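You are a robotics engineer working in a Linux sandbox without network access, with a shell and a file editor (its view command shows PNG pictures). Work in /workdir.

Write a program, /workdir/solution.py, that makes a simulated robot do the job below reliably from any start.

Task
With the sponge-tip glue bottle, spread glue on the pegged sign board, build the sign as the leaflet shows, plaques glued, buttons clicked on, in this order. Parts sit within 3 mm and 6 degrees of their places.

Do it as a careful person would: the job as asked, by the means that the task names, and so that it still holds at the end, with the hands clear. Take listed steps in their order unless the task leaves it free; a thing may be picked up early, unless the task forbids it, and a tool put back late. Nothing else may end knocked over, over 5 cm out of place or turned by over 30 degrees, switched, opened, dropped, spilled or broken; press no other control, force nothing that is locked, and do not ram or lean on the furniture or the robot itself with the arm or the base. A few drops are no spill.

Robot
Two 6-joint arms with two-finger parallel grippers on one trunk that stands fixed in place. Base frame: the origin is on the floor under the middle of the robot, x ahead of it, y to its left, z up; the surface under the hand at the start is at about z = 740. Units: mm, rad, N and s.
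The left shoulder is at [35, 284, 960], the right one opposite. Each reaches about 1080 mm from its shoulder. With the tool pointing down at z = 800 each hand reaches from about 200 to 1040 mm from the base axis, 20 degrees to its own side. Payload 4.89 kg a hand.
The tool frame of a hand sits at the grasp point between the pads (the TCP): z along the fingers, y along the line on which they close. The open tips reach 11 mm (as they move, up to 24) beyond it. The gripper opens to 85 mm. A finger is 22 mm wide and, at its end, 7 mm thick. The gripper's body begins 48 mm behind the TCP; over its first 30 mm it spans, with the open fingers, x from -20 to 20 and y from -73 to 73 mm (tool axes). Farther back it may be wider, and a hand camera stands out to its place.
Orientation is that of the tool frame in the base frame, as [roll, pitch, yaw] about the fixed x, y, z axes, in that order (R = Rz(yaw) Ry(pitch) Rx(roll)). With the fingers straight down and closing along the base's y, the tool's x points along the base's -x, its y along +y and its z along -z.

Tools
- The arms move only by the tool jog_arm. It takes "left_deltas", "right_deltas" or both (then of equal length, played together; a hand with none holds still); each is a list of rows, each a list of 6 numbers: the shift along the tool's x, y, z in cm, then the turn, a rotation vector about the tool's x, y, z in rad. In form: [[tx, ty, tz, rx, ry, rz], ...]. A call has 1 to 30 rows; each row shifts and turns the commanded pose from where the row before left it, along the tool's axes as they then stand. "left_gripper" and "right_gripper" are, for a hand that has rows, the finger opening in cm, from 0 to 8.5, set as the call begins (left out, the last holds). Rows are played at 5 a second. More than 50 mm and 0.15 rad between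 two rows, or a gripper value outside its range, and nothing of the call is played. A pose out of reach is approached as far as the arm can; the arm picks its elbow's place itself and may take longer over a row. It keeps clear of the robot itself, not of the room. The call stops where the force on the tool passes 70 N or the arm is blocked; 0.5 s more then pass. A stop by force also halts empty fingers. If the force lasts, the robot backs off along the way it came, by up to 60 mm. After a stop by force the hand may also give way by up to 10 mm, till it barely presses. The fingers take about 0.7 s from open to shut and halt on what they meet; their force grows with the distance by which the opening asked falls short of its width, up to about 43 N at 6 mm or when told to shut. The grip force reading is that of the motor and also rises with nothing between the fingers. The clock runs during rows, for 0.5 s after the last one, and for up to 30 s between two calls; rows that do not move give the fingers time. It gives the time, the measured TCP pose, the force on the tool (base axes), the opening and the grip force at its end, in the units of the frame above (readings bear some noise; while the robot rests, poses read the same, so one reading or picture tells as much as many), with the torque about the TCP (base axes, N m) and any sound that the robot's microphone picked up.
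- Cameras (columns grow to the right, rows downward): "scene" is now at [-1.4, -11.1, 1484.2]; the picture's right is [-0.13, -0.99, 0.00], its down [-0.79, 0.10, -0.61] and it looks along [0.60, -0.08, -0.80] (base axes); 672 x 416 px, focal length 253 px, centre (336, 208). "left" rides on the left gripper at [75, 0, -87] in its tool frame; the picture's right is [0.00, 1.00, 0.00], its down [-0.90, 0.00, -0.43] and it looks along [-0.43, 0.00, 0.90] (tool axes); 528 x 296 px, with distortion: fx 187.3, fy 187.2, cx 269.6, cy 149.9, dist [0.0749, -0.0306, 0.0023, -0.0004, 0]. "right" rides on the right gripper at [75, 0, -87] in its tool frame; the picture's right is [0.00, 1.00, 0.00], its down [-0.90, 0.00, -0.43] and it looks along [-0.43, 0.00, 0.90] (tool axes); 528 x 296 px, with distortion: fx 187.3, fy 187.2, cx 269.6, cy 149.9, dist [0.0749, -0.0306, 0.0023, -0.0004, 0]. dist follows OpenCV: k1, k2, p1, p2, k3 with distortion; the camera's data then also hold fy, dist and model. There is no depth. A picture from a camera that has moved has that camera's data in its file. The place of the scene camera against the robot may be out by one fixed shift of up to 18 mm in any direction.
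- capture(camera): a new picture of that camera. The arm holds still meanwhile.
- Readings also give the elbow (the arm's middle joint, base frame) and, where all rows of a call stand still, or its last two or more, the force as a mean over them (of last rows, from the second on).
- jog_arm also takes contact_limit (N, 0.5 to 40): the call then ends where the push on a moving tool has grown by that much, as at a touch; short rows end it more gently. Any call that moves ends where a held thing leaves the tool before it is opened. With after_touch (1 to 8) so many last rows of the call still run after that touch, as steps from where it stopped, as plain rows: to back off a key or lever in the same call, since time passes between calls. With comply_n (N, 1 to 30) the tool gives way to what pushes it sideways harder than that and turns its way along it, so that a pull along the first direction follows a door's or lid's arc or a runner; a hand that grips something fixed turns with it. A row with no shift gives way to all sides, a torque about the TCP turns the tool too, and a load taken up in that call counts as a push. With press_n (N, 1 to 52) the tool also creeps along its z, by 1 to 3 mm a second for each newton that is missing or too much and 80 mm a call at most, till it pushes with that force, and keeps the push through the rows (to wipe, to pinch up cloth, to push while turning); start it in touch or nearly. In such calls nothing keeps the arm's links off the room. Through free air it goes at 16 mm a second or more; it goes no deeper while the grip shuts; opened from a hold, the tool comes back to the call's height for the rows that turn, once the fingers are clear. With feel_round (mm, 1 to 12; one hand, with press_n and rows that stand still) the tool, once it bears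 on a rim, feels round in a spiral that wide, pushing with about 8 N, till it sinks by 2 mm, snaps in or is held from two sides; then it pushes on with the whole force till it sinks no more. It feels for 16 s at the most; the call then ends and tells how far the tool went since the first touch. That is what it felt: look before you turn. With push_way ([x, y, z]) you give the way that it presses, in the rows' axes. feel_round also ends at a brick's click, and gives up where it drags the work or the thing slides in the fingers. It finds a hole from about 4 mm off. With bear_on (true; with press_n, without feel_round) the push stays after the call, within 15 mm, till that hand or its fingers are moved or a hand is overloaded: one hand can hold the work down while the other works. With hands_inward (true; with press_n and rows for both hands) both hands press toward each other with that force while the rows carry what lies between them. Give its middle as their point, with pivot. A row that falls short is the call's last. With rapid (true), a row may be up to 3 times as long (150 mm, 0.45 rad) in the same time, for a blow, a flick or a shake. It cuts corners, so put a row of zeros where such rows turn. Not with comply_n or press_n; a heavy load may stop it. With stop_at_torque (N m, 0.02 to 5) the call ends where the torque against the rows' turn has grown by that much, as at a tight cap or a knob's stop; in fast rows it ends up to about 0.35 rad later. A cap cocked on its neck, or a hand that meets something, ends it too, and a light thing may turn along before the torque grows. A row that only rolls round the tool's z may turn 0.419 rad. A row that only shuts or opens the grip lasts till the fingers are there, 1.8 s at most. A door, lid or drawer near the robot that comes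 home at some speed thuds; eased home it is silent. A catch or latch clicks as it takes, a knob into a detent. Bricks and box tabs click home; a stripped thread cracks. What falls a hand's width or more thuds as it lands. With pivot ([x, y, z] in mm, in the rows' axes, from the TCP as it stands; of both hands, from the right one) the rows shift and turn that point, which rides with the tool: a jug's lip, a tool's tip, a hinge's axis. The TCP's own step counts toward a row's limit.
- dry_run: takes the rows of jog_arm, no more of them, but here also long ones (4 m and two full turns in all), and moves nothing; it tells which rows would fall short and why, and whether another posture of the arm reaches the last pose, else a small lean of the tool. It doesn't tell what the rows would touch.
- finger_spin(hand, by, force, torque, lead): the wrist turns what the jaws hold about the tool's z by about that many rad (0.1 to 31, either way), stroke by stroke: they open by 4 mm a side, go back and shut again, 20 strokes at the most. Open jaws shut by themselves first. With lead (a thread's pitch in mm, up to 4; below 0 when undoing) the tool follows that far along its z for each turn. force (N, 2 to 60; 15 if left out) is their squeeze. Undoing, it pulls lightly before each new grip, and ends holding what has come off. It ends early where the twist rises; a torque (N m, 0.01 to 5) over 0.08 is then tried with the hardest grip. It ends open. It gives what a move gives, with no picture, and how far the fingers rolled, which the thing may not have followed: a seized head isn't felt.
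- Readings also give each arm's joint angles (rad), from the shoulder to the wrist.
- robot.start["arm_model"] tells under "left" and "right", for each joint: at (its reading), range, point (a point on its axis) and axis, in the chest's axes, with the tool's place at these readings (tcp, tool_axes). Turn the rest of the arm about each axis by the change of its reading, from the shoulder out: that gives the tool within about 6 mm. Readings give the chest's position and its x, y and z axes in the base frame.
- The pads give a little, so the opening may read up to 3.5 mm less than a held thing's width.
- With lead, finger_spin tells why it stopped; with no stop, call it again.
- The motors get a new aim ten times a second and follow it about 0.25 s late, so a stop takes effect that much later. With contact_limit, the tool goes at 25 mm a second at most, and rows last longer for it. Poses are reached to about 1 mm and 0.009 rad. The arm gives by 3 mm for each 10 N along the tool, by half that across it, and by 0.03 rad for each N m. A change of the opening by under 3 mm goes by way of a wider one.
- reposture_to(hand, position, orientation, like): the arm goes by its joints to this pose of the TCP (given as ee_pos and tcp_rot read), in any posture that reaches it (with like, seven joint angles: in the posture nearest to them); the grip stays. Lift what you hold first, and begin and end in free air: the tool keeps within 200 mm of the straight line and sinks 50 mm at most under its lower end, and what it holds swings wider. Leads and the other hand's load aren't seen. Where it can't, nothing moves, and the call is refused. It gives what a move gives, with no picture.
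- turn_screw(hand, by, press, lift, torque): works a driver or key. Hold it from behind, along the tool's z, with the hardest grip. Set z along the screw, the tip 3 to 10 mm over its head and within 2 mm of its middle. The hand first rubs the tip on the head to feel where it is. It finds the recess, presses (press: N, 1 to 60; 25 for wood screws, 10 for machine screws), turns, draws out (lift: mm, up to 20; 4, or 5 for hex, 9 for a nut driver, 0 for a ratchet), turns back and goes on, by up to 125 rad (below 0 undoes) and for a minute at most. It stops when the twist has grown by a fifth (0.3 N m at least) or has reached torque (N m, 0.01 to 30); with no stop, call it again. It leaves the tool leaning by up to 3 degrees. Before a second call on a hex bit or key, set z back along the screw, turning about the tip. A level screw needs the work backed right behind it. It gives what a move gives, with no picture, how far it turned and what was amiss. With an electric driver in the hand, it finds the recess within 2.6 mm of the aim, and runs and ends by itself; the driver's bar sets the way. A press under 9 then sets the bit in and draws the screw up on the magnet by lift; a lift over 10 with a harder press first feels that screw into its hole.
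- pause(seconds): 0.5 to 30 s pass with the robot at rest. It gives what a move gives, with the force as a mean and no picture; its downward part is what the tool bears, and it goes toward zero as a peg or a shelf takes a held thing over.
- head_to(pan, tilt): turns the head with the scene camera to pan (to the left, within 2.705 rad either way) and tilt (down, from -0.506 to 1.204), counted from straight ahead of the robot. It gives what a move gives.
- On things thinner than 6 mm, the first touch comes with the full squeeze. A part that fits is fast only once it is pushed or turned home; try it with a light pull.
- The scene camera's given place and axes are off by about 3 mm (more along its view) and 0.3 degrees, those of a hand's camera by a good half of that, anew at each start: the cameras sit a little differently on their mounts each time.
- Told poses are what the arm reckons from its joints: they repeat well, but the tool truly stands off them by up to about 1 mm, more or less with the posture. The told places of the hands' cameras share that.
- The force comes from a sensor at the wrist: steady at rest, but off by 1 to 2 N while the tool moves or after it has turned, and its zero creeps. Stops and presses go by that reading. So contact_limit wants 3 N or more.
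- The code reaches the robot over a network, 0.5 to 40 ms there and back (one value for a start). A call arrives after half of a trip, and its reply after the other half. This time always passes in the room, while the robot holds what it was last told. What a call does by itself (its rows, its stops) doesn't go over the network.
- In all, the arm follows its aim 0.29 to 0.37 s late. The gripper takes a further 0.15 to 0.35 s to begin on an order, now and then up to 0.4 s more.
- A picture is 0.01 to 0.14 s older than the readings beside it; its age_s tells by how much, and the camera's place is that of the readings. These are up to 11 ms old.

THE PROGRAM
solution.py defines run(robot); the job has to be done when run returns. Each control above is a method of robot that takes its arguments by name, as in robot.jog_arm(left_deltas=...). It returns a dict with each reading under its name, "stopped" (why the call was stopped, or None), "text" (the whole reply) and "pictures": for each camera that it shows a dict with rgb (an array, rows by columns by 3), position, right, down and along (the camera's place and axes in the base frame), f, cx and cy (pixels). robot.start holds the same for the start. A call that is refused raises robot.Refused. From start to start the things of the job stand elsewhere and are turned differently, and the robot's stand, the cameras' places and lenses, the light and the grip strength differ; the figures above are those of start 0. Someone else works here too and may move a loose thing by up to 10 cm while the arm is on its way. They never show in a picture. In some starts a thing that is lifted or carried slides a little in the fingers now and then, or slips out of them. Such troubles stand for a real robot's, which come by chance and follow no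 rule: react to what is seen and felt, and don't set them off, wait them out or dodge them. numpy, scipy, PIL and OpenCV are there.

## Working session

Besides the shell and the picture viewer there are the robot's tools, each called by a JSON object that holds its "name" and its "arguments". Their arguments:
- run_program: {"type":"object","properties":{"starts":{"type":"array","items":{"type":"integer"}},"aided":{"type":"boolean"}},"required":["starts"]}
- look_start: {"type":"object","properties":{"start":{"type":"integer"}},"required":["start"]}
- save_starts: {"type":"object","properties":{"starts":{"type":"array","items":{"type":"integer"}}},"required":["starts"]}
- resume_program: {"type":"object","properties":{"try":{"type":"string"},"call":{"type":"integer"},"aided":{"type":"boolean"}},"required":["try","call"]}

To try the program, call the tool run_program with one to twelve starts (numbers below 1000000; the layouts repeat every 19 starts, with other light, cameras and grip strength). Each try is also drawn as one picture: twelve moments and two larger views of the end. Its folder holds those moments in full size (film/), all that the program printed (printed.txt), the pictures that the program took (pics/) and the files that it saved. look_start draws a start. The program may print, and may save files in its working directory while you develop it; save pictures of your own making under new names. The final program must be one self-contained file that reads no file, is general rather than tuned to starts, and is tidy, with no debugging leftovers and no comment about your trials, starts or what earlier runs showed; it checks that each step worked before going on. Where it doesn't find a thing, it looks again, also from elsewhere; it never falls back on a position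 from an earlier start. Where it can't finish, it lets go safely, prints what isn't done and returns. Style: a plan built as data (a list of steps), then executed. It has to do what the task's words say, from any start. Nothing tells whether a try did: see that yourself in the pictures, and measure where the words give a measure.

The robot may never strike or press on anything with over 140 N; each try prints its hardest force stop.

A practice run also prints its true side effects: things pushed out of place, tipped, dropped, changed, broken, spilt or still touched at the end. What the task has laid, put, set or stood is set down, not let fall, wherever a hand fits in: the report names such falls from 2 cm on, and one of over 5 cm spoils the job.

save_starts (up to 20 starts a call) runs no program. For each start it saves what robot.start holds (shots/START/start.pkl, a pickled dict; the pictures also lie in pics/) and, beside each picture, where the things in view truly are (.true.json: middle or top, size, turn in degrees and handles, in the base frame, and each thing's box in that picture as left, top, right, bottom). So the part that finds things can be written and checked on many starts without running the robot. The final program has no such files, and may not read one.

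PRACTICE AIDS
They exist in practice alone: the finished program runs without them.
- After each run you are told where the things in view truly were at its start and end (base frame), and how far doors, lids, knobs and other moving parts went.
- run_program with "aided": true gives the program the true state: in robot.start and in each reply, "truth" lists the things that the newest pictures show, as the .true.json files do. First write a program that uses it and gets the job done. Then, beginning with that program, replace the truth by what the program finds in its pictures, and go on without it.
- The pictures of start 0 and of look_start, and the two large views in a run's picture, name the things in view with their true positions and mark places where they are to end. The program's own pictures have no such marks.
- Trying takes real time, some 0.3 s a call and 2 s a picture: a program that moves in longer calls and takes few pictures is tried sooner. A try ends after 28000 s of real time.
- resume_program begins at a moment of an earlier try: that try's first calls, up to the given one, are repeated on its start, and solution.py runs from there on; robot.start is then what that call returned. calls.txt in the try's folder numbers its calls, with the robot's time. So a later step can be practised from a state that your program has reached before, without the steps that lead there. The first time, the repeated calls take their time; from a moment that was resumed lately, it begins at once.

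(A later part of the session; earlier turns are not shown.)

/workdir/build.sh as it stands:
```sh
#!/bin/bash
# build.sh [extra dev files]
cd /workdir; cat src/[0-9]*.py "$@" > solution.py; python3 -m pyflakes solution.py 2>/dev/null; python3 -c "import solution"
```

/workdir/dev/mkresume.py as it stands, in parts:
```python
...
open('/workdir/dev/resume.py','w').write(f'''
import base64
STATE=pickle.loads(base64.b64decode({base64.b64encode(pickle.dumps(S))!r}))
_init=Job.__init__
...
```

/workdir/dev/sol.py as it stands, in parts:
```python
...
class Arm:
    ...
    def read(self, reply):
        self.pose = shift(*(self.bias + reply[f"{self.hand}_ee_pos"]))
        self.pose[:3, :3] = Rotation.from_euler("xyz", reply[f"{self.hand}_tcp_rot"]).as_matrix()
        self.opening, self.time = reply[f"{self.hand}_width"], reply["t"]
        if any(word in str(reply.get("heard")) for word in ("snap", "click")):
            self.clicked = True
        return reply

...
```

{"name": "resume_program", "arguments": {"try": "027_start207", "call": 669}}

```text
start 207: the program crashed; ended at 954 s after 0 calls; force stops 0; side effects: none; picture: runs/028_start207/film.png
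truly, at the start (base frame, mm): sponge-tip glue bottle middle [288.0, -182.0, 795.0], turned 140.0 degrees; pegged sign board middle [385.0, -45.0, 761.0], turned -90.0 degrees; gingham plaque middle [526.0, 361.0, 750.0], turned -58.0 degrees; drilled red h letter middle [322.0, 375.0, 751.0], turned 179.0 degrees; drilled red o letter middle [512.0, 197.0, 752.0], turned -172.0 degrees; gingham plaque middle [345.0, 287.0, 750.0], turned 1.0 degrees; drilled green h letter middle [313.0, 111.0, 752.0], turned 118.0 degrees; drilled green o letter middle [260.0, 199.0, 752.0], turned -103.0 degrees; gingham plaque middle [232.0, 351.0, 748.0], turned 75.0 degrees; drilled red h letter middle [491.0, 83.0, 752.0], turned -99.0 degrees; drilled red o letter middle [407.0, 90.0, 752.0], turned 124.0 degrees; long frame rail middle [396.0, -355.0, 756.0], turned -90.0 degrees; short frame rail middle [314.0, -305.0, 756.0], turned 0.0 degrees; gold snowflake middle [531.0, -154.0, 749.0], turned 5.0 degrees; long frame rail middle [421.0, -406.0, 756.0], turned 98.0 degrees; short frame rail middle [539.0, -323.0, 756.0], turned 1.0 degrees
truly, at the end (base frame, mm): sponge-tip glue bottle middle [288.0, -181.0, 795.0], turned 135.0 degrees; pegged sign board middle [385.0, -45.0, 761.0], turned -90.0 degrees; gingham plaque middle [385.0, -45.0, 758.0], turned -90.0 degrees; drilled red h letter middle [291.0, -17.0, 769.0], turned -90.0 degrees; drilled red o letter middle [291.0, -71.0, 768.0], turned 90.0 degrees; gingham plaque middle [479.0, -45.0, 758.0], turned 89.0 degrees; drilled green h letter middle [385.0, -17.0, 768.0], turned 90.0 degrees; drilled green o letter middle [385.0, -71.0, 768.0], turned -90.0 degrees; gingham plaque middle [291.0,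 -43.0, 759.0], turned 89.0 degrees; drilled red h letter middle [479.0, -18.0, 768.0], turned -90.0 degrees; drilled red o letter middle [479.0, -72.0, 768.0], turned 89.0 degrees; long frame rail middle [385.0, -116.0, 764.0], turned -90.0 degrees; short frame rail middle [532.0, -45.0, 764.0], turned 90.0 degrees; gold snowflake middle [432.0, -45.0, 759.0], turned -90.0 degrees; long frame rail middle [385.0, 28.0, 764.0], turned -90.0 degrees; short frame rail middle [238.0, -44.0, 764.0], turned 89.0 degrees
HSUaAZoCUsAhZRoC4eUUpQoSwFLA4WUaPaJQxg9CtejcD3yvwrXo3A9Cse/CtejcD0Kx7+UdJRidYwJYXJtX21vZGVslH2UKIwEbGVmdJR9lCiMAmF0lF2UKEc/0WzfJmuklEc/wDgIhQm/nEcAAAAAAAAAAEc/+n4dp7Czkkc//If8uSOinEc/+SFCb+cYqEc/0XhXKbKA8WWMBXJhbmdllF2UKF2UKEfAB7yJ9AooeEdAB7yJ9AooeGVdlChHv/qHaews5GVHP/9GvOhTOxBlXZQoRwAAAAAAAAAARwAAAAAAAAAAZV2UKEc/od+5OJtSAEdABuYSg5BC2WVdlChHv/JuQ6p5u65HQBMPGp++dsllXZQoR8AHvIn0Cih4R0AHvIn0Cih4ZV2UKEfACG9EkSmIkEdACG9EkSmIkGVljAVwb2ludJRdlChdlChHQE4AAAAAAABHQHpAAAAAAABHAAAAAAAAAABlXZQoR0A25mZmZmZmR0Bx8ZmZmZmaRwAAAAAAAAAAZV2UKEdANuZmZmZmZkdAcfGZmZmZmkcAAAAAAAAAAGVdlChHQFtzMzMzMzNHQHjszMzMzM1HQHpZmZmZmZplXZQoR0B98AAAAAAAR0ByfMzMzMzNR0B1MzMzMzMzZV2UKEdAe8zMzMzMzUdAZazMzMzMzUdAdTMzMzMzM2VdlChHQIDpmZmZmZpHQGJQAAAAAABHQG3pmZmZmZplZYwEYXhpc5RdlChdlChHAAAAAAAAAABHAAAAAAAAAABHv/AAAAAAAABlXZQoRz/RNahYeT3ZRz/u0ojOcDr7RwAAAAAAAAAAZV2UKEcAAAAAAAAAAEcAAAAAAAAAAEcAAAAAAAAAAGVdlChHP9E1qFh5PdlHP+7SiM5wOvtHAAAAAAAAAABlXZQoR7/RNahYeT3ZR7/u0ojOcDr7RwAAAAAAAAAAZV2UKEc/7tKIznA6+0e/0TWoWHk92Uc/Sjbi6xxDLWVdlChHv0bwBo24usdHPzOpKjBVMmFHP/AAAAAAAABlZYwGc2xpZGVzlF2UKImJiYmJiYlljAN0Y3CUXZQoR0CA6mZmZmZmR0BiUAAAAAAAR0BYUzMzMzMzZYwJdG9vbF9heGVzlF2UKF2UKEe/8AAAAAAAAEe/RvAGjbi6x0e/RvAGjbi6x2VdlChHv0bwBo24usdHP/AAAAAAAABHvzOpKjBVMmFlXZQoRz9G8AaNuLrHR78zqSowVTJhR7/wAAAAAAAAZWV1jAVyaWdodJR9lChqBQEAAF2UKEe/1Haews5GSkc/ypt78ejmCEcAAAAAAAAAAEc/9/RJEpiI+Ec/+0h1Tzd1uEc/+SH/Lkjop0e/1Haews5GSmVqBwEAAF2UKF2UKEfAB7yJ9AooeEdAB7yJ9AooeGVdlChHv/qHaews5GVHP/9GvOhTOxBlXZQoRwAAAAAAAAAARwAAAAAAAAAAZV2UKEc/od+5OJtSAEdABuYSg5BC2WVdlChHv/JuQ6p5u65HQBMPGp++dsllXZQoR8AHvIn0Cih4R0AHvIn0Cih4ZV2UKEfACG9EkSmIkEdACG9EkSmIkGVlahABAABdlChdlChHQE4AAAAAAABHwHpAAAAAAABHAAAAAAAAAABlXZQoR0BZ2ZmZmZmaR8ByEAAAAAAARwAAAAAAAAAAZV2UKEdAWdmZmZmZmkfAchAAAAAAAEcAAAAAAAAAAGVdlChHQGIwAAAAAABHwHuOZmZmZmZHQHn8zMzMzM1lXZQoR0CAEmZmZmZmR8CBmAAAAAAAR0B2tmZmZmZmZV2UKEdAgVGZmZmZmkfAe6gAAAAAAEdAdrZmZmZmZmVdlChHQIRIzMzMzM1HwH2eZmZmZmZHQHB2Z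mZmZmZlZWoZAQAAXZQoXZQoRwAAAAAAAAAARwAAAAAAAAAARz/wAAAAAAAAZV2UKEc/1B19v0h/zEc/7mCqZML4OEcAAAAAAAAAAGVdlChHAAAAAAAAAABHAAAAAAAAAABHAAAAAAAAAABlXZQoRz/UHX2/SH/MRz/uYKpkwvg4RwAAAAAAAAAAZV2UKEe/1B19v0h/zEe/7mCqZML4OEcAAAAAAAAAAGVdlChHv+5gqmTC+DhHP9Qdfb9If8xHvyo24uscQy1lXZQoRz8qNuLrHEMtR78aNuLrHEMtR7/wAAAAAAAAZWVqIgEAAF2UKImJiYmJiYllaiQBAABdlChHQIRJmZmZmZpHwH2eZmZmZmZHQF5ZmZmZmZplaiYBAABdlChdlChHv/AAAAAAAABHPxo24uscQy1Hvyo24uscQy1lXZQoRz8aNuLrHEMtRz/wAAAAAAAAR78aNuLrHEMtZV2UKEc/Kjbi6xxDLUe/Gjbi6xxDLUe/8AAAAAAAAGVldXV1Lg=='))
          ^^^^^^
NameError: name 'pickle' is not defined. Did you forget to import 'pickle'?
```

```bash
cd /workdir && python3 - <<'EOF'
s=open('dev/mkresume.py').read()
s=s.replace("import base64\nSTATE=pickle.loads(base64.b64decode({base64.b64encode(pickle.dumps(S))!r}))","import base64,pickle\n_B={base64.b64encode(pickle.dumps(S))!r}\nSTATE=pickle.loads(base64.b64decode(_B))")
open('dev/mkresume.py','w').write(s)
s=open('build.sh').read().replace('python3 -c "import solution"','python3 -c "import solution" 2>&1 | cut -c1-200')
open('build.sh','w').write(s)
EOF
python3 dev/mkresume.py 025_start150 'put on button 4' | cut -c1-200; ./build.sh dev/resume.py dev/probe.py 2>&1 | cut -c1-200; echo built
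```

```text
025_start150 call 609 put on button 4 of 4 18 3
built
```

```bash
cd /workdir && wc -l solution.py && tail -28 solution.py | cut -c1-160 && diff -rq src dev/src_v8; ls runs | tail -3
```

```text
2242 solution.py
_plan=make_plan
def make_plan():
    p=_plan(); return p[[s.text for s in p].index(STATE['text']):]

def run(robot):
    j = Job(robot); b = j.all_of(BUTTON)[0]; bot = j.all_of(BOTTLE)[0]
    print(place_of(b.pose), place_of(bot.pose))
    out = []
    for arm in (j.right, j.left):
        j.park(j.other(arm))
        p1 = j.around(b.pose, b); j.loose.remove(bot); p0 = j.around(b.pose, b)
        reasons = {}
        for pitch in (0,) + PITCHES:
            row = []
            for k in range(12):
                tool = shift(*place_of(b.pose)) @ turn(z=k * PI / 6) @ shift(0, 0, 7 - 11.5) @ pinch(16, pitch)
                e = min(arm.ease(tool, 30), arm.ease(shift(z=60) @ tool))
                if e < -60: row.append('      .       '); continue
                up = shift(z=110) @ tool
                way = arm.line(arm.pose, up, 150, 0.45) + [tool]
                t = robot.dry_run(**{f"{arm.hand}_deltas": arm.rows(way)})["text"]
                ok = "fall short" not in t
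                if not ok: reasons[t[:420]] = 1
                row.append(f'{"Y" if ok else "n"}{e:4.0f}/{clearance(tool,22,p1):3.0f}/{clearance(tool,22,p0):3.0f} ')
            out.append(f'{arm.hand[0]} {pitch:5.2f} ' + '|'.join(row))
        out += list(reasons)[:3]
        j.loose.append(bot)
    print('\n'.join(out))
027_start210
027_start211
028_start207
```

{"name": "resume_program", "arguments": {"try": "027_start207", "call": 669}}

```text
start 207: the program ran to its end; ended at 959 s after 111 calls; force stops 0; side effects: none; picture: runs/029_start207/film.png
truly, at the start (base frame, mm): sponge-tip glue bottle middle [288.0, -182.0, 795.0], turned 140.0 degrees; pegged sign board middle [385.0, -45.0, 761.0], turned -90.0 degrees; gingham plaque middle [526.0, 361.0, 750.0], turned -58.0 degrees; drilled red h letter middle [322.0, 375.0, 751.0], turned 179.0 degrees; drilled red o letter middle [512.0, 197.0, 752.0], turned -172.0 degrees; gingham plaque middle [345.0, 287.0, 750.0], turned 1.0 degrees; drilled green h letter middle [313.0, 111.0, 752.0], turned 118.0 degrees; drilled green o letter middle [260.0, 199.0, 752.0], turned -103.0 degrees; gingham plaque middle [232.0, 351.0, 748.0], turned 75.0 degrees; drilled red h letter middle [491.0, 83.0, 752.0], turned -99.0 degrees; drilled red o letter middle [407.0, 90.0, 752.0], turned 124.0 degrees; long frame rail middle [396.0, -355.0, 756.0], turned -90.0 degrees; short frame rail middle [314.0, -305.0, 756.0], turned 0.0 degrees; gold snowflake middle [531.0, -154.0, 749.0], turned 5.0 degrees; long frame rail middle [421.0, -406.0, 756.0], turned 98.0 degrees; short frame rail middle [539.0, -323.0, 756.0], turned 1.0 degrees
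truly, at the end (base frame, mm): sponge-tip glue bottle middle [288.0, -181.0, 795.0], turned 135.0 degrees; pegged sign board middle [385.0, -45.0, 761.0], turned -90.0 degrees; gingham plaque middle [385.0, -45.0, 758.0], turned -90.0 degrees; drilled red h letter middle [291.0, -17.0, 769.0], turned -90.0 degrees; drilled red o letter middle [291.0, -71.0, 768.0], turned 90.0 degrees; gingham plaque middle [479.0, -45.0, 758.0], turned 89.0 degrees; drilled green h letter middle [385.0, -17.0, 768.0], turned 90.0 degrees; drilled green o letter middle [385.0, -71.0, 768.0], turned -90.0 degrees; gingham plaque middle [291.0, -43.0, 759.0], turned 89.0 degrees; drilled red h letter middle [479.0, -18.0, 768.0], turned -90.0 degrees; drilled red o letter middle [479.0, -72.0, 768.0], turned 89.0 degrees; long frame rail middle [385.0, -116.0, 764.0], turned -90.0 degrees; short frame rail middle [532.0, -45.0, 764.0], turned 90.0 degrees; gold snowflake middle [432.0, -45.0, 759.0], turned -90.0 degrees; long frame rail middle [385.0, 28.0, 764.0], turned -90.0 degrees; short frame rail middle [238.0, -44.0, 764.0], turned 89.0 degrees
es with the tool turned by [-0.262, 0.0, 0.0] rad about the base axes)
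right hand would fall short: row 3 (row 3: the arm would meet the robot's body; short by 24.0 mm and 0.0 rad; no clear posture reaches the last pose from here; it does with the tool turned by [-0.244, 0.07, 0.0] rad about the base axes)
right hand would fall short: row 4 (row 4: the arm would meet the robot's body; short by 37.0 mm and 0.0 rad; no clear posture reaches the last pose from here; it does with the tool turned by [-0.14, 0.506, 0.0] rad about the base axes)
l  0.00       .       |      .       |n -49/ -2/ -2 |Y -34/ -1/ -0 |Y -36/ -2/ -2 |Y -46/  1/  1 |Y -41/  4/  7 |Y -35/  0/  0 |Y -49/ -2/ -2 |Y -34/ -1/ -0 |Y -35/ -2/ -2 |Y -41/  1/  1 
l  0.25 Y -48/ -9/ 10 |Y -45/ -9/  2 |Y -40/ -4/ -1 |Y -24/ -3/ -0 |n -37/  0/  0 |      .       |      .       |      .       |      .       |Y -42/ -0/ -0 |Y -30/ -4/ -1 |Y -31/ -6/  2 
l -0.25       .       |      .       |      .       |Y -42/ -0/ -0 |Y -39/ -4/ -1 |Y -26/ -6/  2 |Y  -9/-13/ 10 |Y  -4/-11/  2 |Y -22/ -4/ -1 |Y -28/ -3/ -0 |n -37/  0/  0 |      .       
l  0.50 Y -22/-22/ 10 |Y -18/-22/  3 |Y -24/ -7/ -0 |Y -11/ -0/ -0 |n -44/  2/  2 |      .       |      .       |      .       |      .       |n -42/ -0/ -0 |Y -15/ -1/  0 |Y -21/ -8/  3 
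l -0.50       .       |      .       |      .       |n -42/ -0/ -0 |n -42/ -1/  0 |Y  -5/ -8/  3 |Y  15/-19/ 10 |Y  21/-19/  3 |Y   1/ -7/ -0 |Y -15/ -0/ -0 |n -44/  2/  2 |      .       
l  0.78 Y  13/-29/ 10 |Y  18/-28/  4 |Y   5/ -7/  1 |n  -5/ -0/ -0 |      .       |      .       |      .       |      .       |      .       |n -42/ -0/ -0 |Y  -4/  1/  1 |Y   2/ -7/  4 
l -0.78       .       |      .       |      .       |n -42/ -0/ -0 |n -46/  1/  1 |Y  20/ -7/  4 |Y  34/-29/ -8 |Y  25/-28/-12 |Y  15/-12/-12 |n  -5/-11/-11 |      .       |      .       
left hand would fall short: row 6, 7 (row 6: the arm would meet the other arm; short by 25.0 mm and 0.035 rad; another posture of the arm reaches the last pose)
left hand would fall short: row 11 (row 11: the arm would meet the robot's body; short by 6.0 mm and 0.0 rad; no clear posture reaches the last pose from here; it does with the tool turned by [-0.244, 0.07, -0.052] rad about the base axes)
left hand would fall short: row 6 (row 6: the arm would meet the robot's body; short by 6.0 mm and 0.0 rad; no clear posture reaches the last pose from here; it does with the tool turned by [-0.122, 0.227, -0.07] rad about the base axes)
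```

```bash
cd /workdir && head -9 runs/029_start207/printed.txt | cut -c1-200; ./build.sh; md5sum solution.py
```

```text
[ 212.6072524  -201.67860764  746.77676376] [ 287.09228468 -184.04071343  794.99850236]
r  0.00 n -30/  6/  7 |n -30/  0/  0 |n -30/ -2/ -2 |n -30/ -1/ -0 |n -30/ -2/ -2 |n -30/  1/  1 |n -30/  4/  7 |n -30/  0/  0 |n -30/ -2/ -2 |n -30/ -1/ -0 |n -30/ -2/ -2 |n -30/  1/  1 
r  0.25 Y  22/ -9/ 10 |Y  21/ -9/  2 |n   5/ -4/ -1 |n  -1/ -3/ -0 |n -14/  0/  0 |n -37/  6/  6 |      .       |      .       |      .       |      .       |n -50/ -4/ -1 |Y -10/ -6/  2 
r -0.25       .       |      .       |      .       |      .       |n -50/ -4/ -1 |Y -10/ -6/  2 |Y  22/-13/ 10 |Y -36/-11/  2 |n   5/ -4/ -1 |n  -1/ -3/ -0 |n -14/  0/  0 |n -37/  6/  6 
r  0.50 Y  34/-22/ 10 |Y  25/-22/  3 |Y  10/ -7/ -0 |n  -2/ -0/ -0 |n -44/  2/  2 |      .       |      .       |      .       |      .       |      .       |n -51/ -1/  0 |Y  21/ -8/  3 
r -0.50       .       |      .       |      .       |      .       |n -51/ -1/  0 |Y  21/ -8/  3 |Y  16/-19/ 10 |n -42/-19/  3 |Y  10/ -7/ -0 |n  -2/ -0/ -0 |n -44/  2/  2 |      .       
r  0.78 Y  34/-29/ 10 |Y  24/-28/  4 |Y  15/ -7/  1 |n  -5/ -0/ -0 |      .       |      .       |      .       |      .       |      .       |      .       |n -32/  1/  1 |Y  24/ -7/  4 
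r -0.78       .       |      .       |      .       |      .       |n -32/  1/  1 |Y  24/ -7/  4 |Y  -6/-29/ -8 |n -46/-28/-12 |Y  15/-12/-12 |n  -5/-11/-11 |      .       |      .       
right hand would fall short: row 2 (row 2: the arm would meet the robot's body; short by 24.0 mm and 0.0 rad; no clear posture reaches the last pose from here; it does with the tool turned by [-0.262,
004915dff22094760cfed24cc9a845a8  solution.py
```

```bash
cd /workdir && md5sum solution.py && wc -l src/*.py && cat src/80_hands.py | cut -c1-200
```

```text
004915dff22094760cfed24cc9a845a8  solution.py
   108 src/00_head.py
   154 src/10_shapes.py
    67 src/20_gripper.py
   218 src/30_view.py
   209 src/40_kinds.py
   226 src/50_search.py
   162 src/60_arm.py
   263 src/70_table.py
   346 src/80_hands.py
   448 src/90_job.py
  2201 total
# ---------------------------------------------------------------------------------------------
# Picking things up and setting them down
# ---------------------------------------------------------------------------------------------

@dataclass
class Grasp:
    merit: float
    arm: Arm
    thing: Thing
    hold: np.ndarray            # the tool's pose in the thing's frame
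    width: float
    slide: tuple = (0, 0, 0)    # how far the thing is to be slid, if it isn't to be lifted
    on_top: bool = False        # whether it is then drawn by its top rather than pushed

    @property
    def tool(self):
        return self.thing.pose @ self.hold


class Handling(Workplace):

    def __init__(self, robot):
        super().__init__(robot)
        self.last_grasp = None      # (arm, tool pose)
        self.failed_grasps = []

    def around(self, pose, without=None):
        """The obstacles near a pose, the mats included."""
        points = np.vstack([self.obstacles(without), self.mats])
        return points[norm(points[:, :2] - pose[:2, 3], axis=1) < 220]

    def merit(self, arm, tool, width, points):
        """How good a pose is for closing or opening the fingers, by room and by reach."""
        ease = min(arm.ease(tool, width + 14), arm.ease(shift(z=60) @ tool))
        lowest = apply(tool, gripper_cloud(width))[:, 2].min()
        if ease < 3 or lowest < TABLE_Z - 1 or arm.links(tool)[0][:, 2].min() < TABLE_Z + 105:
            return -np.inf
        room = min(clearance(tool, width, points) - 1, clearance(tool, width + 6, points))
        if room < -3:
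            return -np.inf
        failures = sum(hand is arm and norm(offset(pose, tool) / (12, 12, 12, 0.4, 0.4, 0.4)) < 1
                       for hand, pose in self.failed_grasps if gap(pose, tool) < 12)
        return (min(room, 2.5) + min(room, 10) / 10 + min(ease, 60) / 40 - 1.5 * failures
                - abs(arm.roll(tool)) / 10 - norm(place_of(tool) - arm.base) / 1000
                - 2 * abs(tool[2, 1]) - 0.5 * abs(tool[2, 0]) - 1.2 * blocks_sight(tool, points))

    def best_turn(self, arm, kind, pose, hold, width, points):
        """The best of the holds that are alike for a kind of thing at a pose, with its merit."""
        return max(((self.merit(arm, pose @ spin @ hold, width, points), spin)
                    for spin in kind.turns()), key=lambda option: option[0])

    def grasps(self, things, arms, holds):
        """The possible grasps; holds(arm, thing) lists (hold, width, merit for what follows)."""
        grasps = []
        for arm, thing in itertools.product(arms, things):
            points = self.around(thing.pose, thing)
            for hold, width, later in holds(arm, thing):
                if later > -np.inf:
                    merit, spin = self.best_turn(arm, thing.kind, thing.pose, hold, width, points)
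                    grasps.append(Grasp(merit + later, arm, thing, spin @ hold, width))
        return [grasp for grasp in grasps if grasp.merit > -np.inf]

    def best_of(self, grasps):
        """The best of the grasps that its arm can get to, if any."""
        for grasp in sorted(grasps, key=lambda grasp: -grasp.merit)[:20]:
            poses = [grasp.tool, shift(*grasp.slide) @ grasp.tool]
            if self.reaches(grasp.arm, poses, grasp.width + 14):
                return grasp
        return None

    def best_grasp(self, things, arms, holds):
        return self.best_of(self.grasps(things, arms, holds))

    def all_of(self, kind):
        things = [thing for thing in self.loose if thing.kind is kind]
        if not things:
            raise Setback(f"no {kind.name} is in sight")
        return things

    def laid_flat(self, kind, pose):
        """The nearest pose in which a thing stands on the table, a mat or the board."""
        on_mat = (norm(self.mats[:, :2] - pose[:2, 3], axis=1) < 3).any()
        levels = self.board[2, 3] - np.array([0, BOARD_HEIGHT - on_mat * MAT_THICKNESS])
        z = min(levels + kind.half[2], key=lambda level: abs(level - pose[2, 3]))
        return shift(*pose[:2, 3], z) @ turn(z=yaw_of(pose))

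    def refit(self, thing, views):
        """Updates a thing's pose from close views; tells whether the last clear one shows it."""
        if not views:
            return False
        kind, behind = thing.kind, self.tall_things(thing) + [(self.sign, self.board)]
        found = identify(views, kind, thing.pose, behind, lean=0.1)
        flat = self.laid_flat(kind, found.pose)
        if (tilt_of(found.pose) < max(0.07, 1.8 / kind.half.max())
                and abs(flat[2, 3] - found.pose[2, 3]) < 4):
            flat = identify(views, kind, flat, behind, lean=1e-4, lift=0.02, alone=True)
            found = flat if flat.belief > found.belief - 0.1 else found
        clear = next((view for view in views[::-1]
                      if confirm(view, kind, found.pose, behind).seen > 0.35), None)
        if clear is None or not shows(clear, kind, found.pose, behind):
            return False
        thing.pose = found.pose
        return True

    def find_again(self, arm, thing):
        """Seeks a thing round the place from which it has gone."""
        x, y = thing.pose[:2, 3]
        views = self.look_from(arm, [camera_over(x + dx, y + dy, TABLE_Z + 270)
                                     for dx, dy in ((-30, 40), (80, -40))])
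        chart = Chart(views, (x - 250, y - 250), (x + 250, y + 250))
        found = discover(chart, thing.kind, 1, self.things(thing), GROUNDS) if views else []
        if not found or found[0].score < 0.4:
            raise Setback(f"the {thing.kind.name} has gone")
        thing.pose = found[0].pose

    def inspect(self, arm, thing, tool):
        """Looks at a thing from both sides above a tool pose; returns the views that show it."""
        along = apply(inv(tool), thing.cloud())[:, 0]
        camera = along.mean() + (105 if thing.kind is BOTTLE else max(20, np.ptp(along) / 2 - 25))
        views = self.look_from(arm, [shift(z=95) @ tool @ shift(camera - CAMERA_IN_TOOL[0], aside)
                                     for aside in (55, -55)])
        return [view for view in views if showing([view], thing.kind, thing.pose, least=0.45)]

    def take(self, things, holds):
        """Picks up one of the things in a hold that suits what follows; returns the arm.

        If none lies so that it can be, one is first carried or slid to a better place.
        """
        def any_holds(arm, thing):
            return [(hold, width, max(later, -5)) for hold, width, later in holds(arm, thing)]

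        for _ in range(6):
            grasp = self.best_grasp(things, self.arms, holds)
            makeshift = None if grasp else self.best_grasp(things, self.arms, any_holds)
            if grasp and self.pick_up(grasp, holds):
                return grasp.arm
            if makeshift and self.pick_up(makeshift, any_holds):
                things = [self.put_aside(makeshift.arm, holds)]
            if not grasp and not makeshift:
                self.slide_out(things)
        raise Setback(f"the {things[0].kind.name} can't be picked up")

    def pick_up(self, grasp, holds):
        """Goes for a grasp, looking on the way; tells whether the thing was there to be taken."""
        arm, thing = grasp.arm, grasp.thing
        self.last_grasp = arm, grasp.tool
        views = self.inspect(arm, thing, grasp.tool)
        if views and not self.refit(thing, views):
            self.find_again(arm, thing)
            return False
        grasp = self.best_grasp([thing], [arm], holds)
        if grasp is None:
            return False
        tool, points = grasp.tool, self.around(thing.pose, thing)
        opening = grasp.width + np.clip(clearance(tool, grasp.width, points), 5, 14)
        self.last_grasp = arm, tool
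        self.hover(arm, thing, tool, opening)
        if not self.refit(thing, views + [arm.look()]):
            self.find_again(arm, thing)
            return False
        aim = min((thing.pose @ spin @ grasp.hold for spin in thing.kind.turns()),
                  key=lambda pose: norm(offset(tool, pose)[3:]))
        if gap(aim, tool) > 6 or norm(offset(tool, aim)[3:]) > 0.3:
            return False
        self.close_on(arm, thing, aim, grasp.width)
        return True

    def hover(self, arm, thing, tool, opening):
        """Goes to just above a thing, straight over a tool pose."""
        self.travel(arm, self.raised(arm, tool, opening), opening)
        spare = arm.pose[2, 3] - tip_reach(0) - thing.cloud()[:, 2].max() - 18
        if spare > 10 and arm.touch_down(spare, 6, step=5):
            raise Setback(f"the hand met something above the {thing.kind.name}")

    def close_on(self, arm, thing, tool, width):
        arm.settle(at_height(tool, arm.pose[2, 3] - 4), [(0, 0, 20)], 0.7)
        if arm.touch_down(arm.pose[2, 3] - tool[2, 3], 6, step=4):
            tips = apply(arm.pose, tip_reach(width) * UP)
            if arm.pose[2, 3] > tool[2, 3] + 2.5 and tips[2] > thing.pose[2, 3] - 1:
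                raise Setback(f"the fingers met something beside the {thing.kind.name}")
        arm.grip(0)
        if not width - 4.5 < arm.opening < width + 2.5:
            arm.grip(width + 12)
            raise Setback(f"the fingers missed the {thing.kind.name}")
        # The pads have centred the thing between them, and left it as it lay otherwise.
        held = inv(tool) @ thing.pose
        held[[0, 2], 3] = place_of(inv(arm.pose) @ thing.pose)[[0, 2]]
        arm.held, arm.taken_from = Thing(thing.kind, held), thing.pose
        self.loose.remove(thing)
        arm.rise(10)

    def look_at_load(self, arm):
        """Finds how the load sits in the fingers. Returns the view, with the load masked."""
        view, kind, pose = arm.look(), arm.held.kind, arm.pose @ arm.held.pose
        spread = (1.5, 1.5, 0.25, 0.003, 0.003, 0.05 if kind.folds else 0.003)
        found = fit([view], kind.shape, pose, spread, (3, 2, 1.5, 1.2))
        slid = identify([view], kind, pose, lean=0.15, alone=True)
        found = slid if slid.score > found.score + 0.08 else found
        if found.score < 0.35:
            raise Setback(f"the {kind.name} has shifted in the fingers")
        arm.held.pose = inv(arm.pose) @ found.pose
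        view.cover(apply(found.pose, kind.cloud))
        return view

    def room_and_ground(self, points):
        """Maps of the distance to the nearest point, and of the height of table and mats."""
        free = np.uint8(relief(points, 0) == 0)
        ground = cv2.morphologyEx(relief(self.mats), cv2.MORPH_CLOSE, np.ones((3, 3)))
        return 4 * cv2.distanceTransform(free, cv2.DIST_L2, 5), ground

    def free_places(self, kind, lies, near, room_wanted=40):
        """Poses in which a thing would rest in one of the ways: level, roomy, near ones first."""
        room, ground = self.room_and_ground(self.obstacles())
        edges = cv2.morphologyEx(ground, cv2.MORPH_GRADIENT, np.ones((5, 5)))
        steps = np.array(list(itertools.product(range(-600, 601, 15), repeat=2)))
        spots = near[:2, 3] + steps
        spots = spots[(np.abs(spots - self.middle - (30, 0)) < (180, 480)).all(1) | ~steps.any(1)]
        places = []
        for lie in lies:
            cloud = apply(lie, kind.cloud)
            points = spots[:, None] + cloud[::3, :2]
            overhang = np.maximum(self.middle[0] - 190 - points[..., 0].min(1), 0)
            least_room = room[cells(points)].min(1)
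            costs = (norm(spots - near[:2, 3], axis=1) + 50 * edges[cells(points)].max(1)
                     + 10 * overhang - 15 * np.minimum(least_room, room_wanted))
            heights = ground[cells(points)].max(1) - cloud[:, 2].min()
            places += [(costs[i], shift(*spots[i], heights[i]) @ lie)
                       for i in np.flatnonzero(least_room > 6)]
        return [pose for _, pose in sorted(places, key=lambda place: place[0])]

    def slide_out(self, things):
        """Slides a thing that no hand can pinch toward open space, with the shut fingers."""
        grasp = self.best_of(grasp for thing in things for grasp in self.slides(thing))
        if grasp is None or (grasp.thing.kind is BOTTLE and is_right_side_up(grasp.thing.pose)):
            raise Setback(f"no hand can get at the {things[0].kind.name}")
        arm, thing, tool, end = grasp.arm, grasp.thing, grasp.tool, shift(*grasp.slide) @ grasp.tool
        before, views = thing.pose, self.inspect(arm, thing, tool)
        self.hover(arm, thing, tool, 14)
        if self.refit(thing, views + [arm.look()]):
            if gap(before, thing.pose) > 3 or tilt_of(inv(before) @ thing.pose) > 0.4:
                return
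            self.failed_grasps.append((arm, tool))
            arm.grip(0)
            if grasp.on_top and arm.touch_down(arm.pose[2, 3] - tool[2, 3] + 8, 4, step=3):
                across = arm.line(arm.pose, at_height(end, arm.pose[2, 3]), 3)
                arm.press(4.5, [arm.pose] * 2 + across)
            if not grasp.on_top and not arm.touch_down(arm.pose[2, 3] - tool[2, 3], 4, step=3):
                arm.follow(self.over_mats(arm.line(tool, end, 3)), contact_limit=3.5)
            thing.pose = shift(*offset(tool, arm.pose)[:2]) @ thing.pose
            arm.rise(35)
        self.find_again(arm, thing)

    def over_mats(self, tools):
        """The poses, each lifted as far as it takes for the shut fingers to clear the mats."""
        ground = cv2.dilate(relief(self.mats), np.ones((3, 3))) + 2
        clouds = (apply(tool, gripper_cloud(0)) for tool in tools)
        return [shift(z=max(0, (ground[cells(cloud)] - cloud[:, 2]).max())) @ tool
                for tool, cloud in zip(tools, clouds)]

    def slides(self, thing):
        """Ways to push a thing from behind or, if it isn't on the board, to draw it by its top."""
        cloud, points = thing.cloud(), self.around(thing.pose, thing)
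        manners = (False,) if self.is_over_board(thing) else (False, True)
        stances = [turn(z=yaw) @ turn(y=pitch) @ shift(-11 * np.sign(pitch), 0, tip_reach(0))
                   @ FINGERS_DOWN
                   for yaw in np.arange(8) * PI / 4 for pitch in (0, 0.35, -0.35, 0.7)]
        for (worth, heading, length), on_top in itertools.product(self.ways_out(thing), manners):
            course = shift(*thing.pose[:2, 3]) @ turn(z=heading)
            local = apply(inv(course), cloud)
            local = local[np.abs(local[:, 1]) < 12]
            rear = local[local[:, 0] < local[:, 0].min() + 6]
            start = (shift(z=np.percentile(cloud[:, 2], 85)) if on_top
                     else shift(rear[:, 0].min() - 14, 0, max(rear[:, 2].min(), TABLE_Z) + 2))
            slide = (length + 5 * (not on_top)) * course[:3, 0]
            tools = self.over_mats([course @ start @ stance for stance in stances])
            for arm, tool in itertools.product(self.arms, tools):
                if on_top or apply(tool, gripper_cloud(0))[:, 2].min() < rear[:, 2].max() - 3:
                    avoided = points if on_top else np.vstack([points, cloud])
                    end = shift(*slide + MAT_THICKNESS * UP) @ tool
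                    merit = min(self.merit(arm, tool, 0, avoided), self.merit(arm, end, 0, points))
                    if merit > -np.inf:
                        yield Grasp(merit + worth / 10 - 2.5 * on_top, arm, thing,
                                    inv(thing.pose) @ tool, 0, slide, on_top)

    def ways_out(self, thing):
        """The best headings and lengths for taking a thing to more room and easier reach."""
        cloud, points = thing.cloud(), self.obstacles(thing)
        base = np.percentile(cloud[:, 2], 10)
        room, ground = self.room_and_ground(points[points[:, 2] > base + 3])
        level = max(base + 4, ground[cells(cloud)].max() if tilt_of(thing.pose) < 0.75 else 0)

        def worth(step):
            over = shift(*place_of(thing.pose) + step + 20 * UP) @ FINGERS_DOWN
            path = cloud + np.linspace(0.3, 1, 8)[:, None, None] * step
            rooms = room[cells(path)].min(1)
            ease = max(arm.ease(over) for arm in self.arms)
            return (min(rooms[-1], 25) / 2 + min(ease, 30) - 3 * (rooms < 2).sum()
                    - 60 * (ground[cells(path)].max() > level) - norm(step) / 50)

        ways = sorted(((worth(length * turn(z=heading)[:3, 0]), heading, length)
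                       for heading in np.arange(24) * PI / 12 for length in (15, 35, 65)),
                      reverse=True)
        least = min(ways[2][0], (ways[0][0] + worth(0 * UP)) / 2)
        return [way for way in ways[:10] if way[0] >= least]

    def set_down(self, arm, tool, leeway=6.0):
        """Lowers the load at a tool pose till it rests, lets go and returns it."""
        self.travel(arm, shift(z=leeway + 6) @ tool)
        arm.touch_down(2 * leeway + 8, 3.5, step=2)
        return self.let_go(arm, 5)

    def let_go(self, arm, wider):
        self.loose.append(Thing(arm.held.kind, arm.pose @ arm.held.pose))
        arm.held = None
        arm.grip(arm.opening + wider)
        arm.rise(35)
        return self.loose[-1]

    def put_aside(self, arm, holds=None):
        """Sets the load down at a free place: upright if it can, and where the holds get at it."""
        kind, pose, hold = arm.held.kind, arm.taken_from, inv(arm.held.pose)
        near = self.easy_place(pose) if holds else pose
        upright, as_it_lay = turn(z=yaw_of(pose)), moved_to(pose, np.zeros(3))
        for least, lie in itertools.product((1.5, -5), (upright, as_it_lay)):
            lies = [turn(z=yaw) @ lie for yaw in np.arange(8) * PI / 4]
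            for place in self.free_places(kind, lies, near)[:700:7]:
                points, there = self.around(place), [Thing(kind, place)]
                merit, spin = self.best_turn(arm, kind, place, hold, arm.opening, points)
                if merit > least and (not holds or self.grasps(there, self.arms, holds)):
                    return self.set_down(arm, place @ spin @ hold)
        raise Setback(f"there is no room for the {kind.name}")

    def easy_place(self, pose):
        """A place in easy reach of the hands, on that pose's side of the board."""
        x, y = self.middle
        return shift(max(x, 450), y + 230 * np.sign(pose[1, 3] - y))

    def tool_for(self, arm, pose):
        """The best tool pose that has the load at a pose, or at one just like it."""
        hold = inv(arm.held.pose)
        merit, spin = self.best_turn(arm, arm.held.kind, pose, hold, arm.opening, self.around(pose))
        if merit == -np.inf:
            raise Setback(f"the hand can't take the {arm.held.kind.name} there as it holds it")
        return pose @ spin @ hold
```

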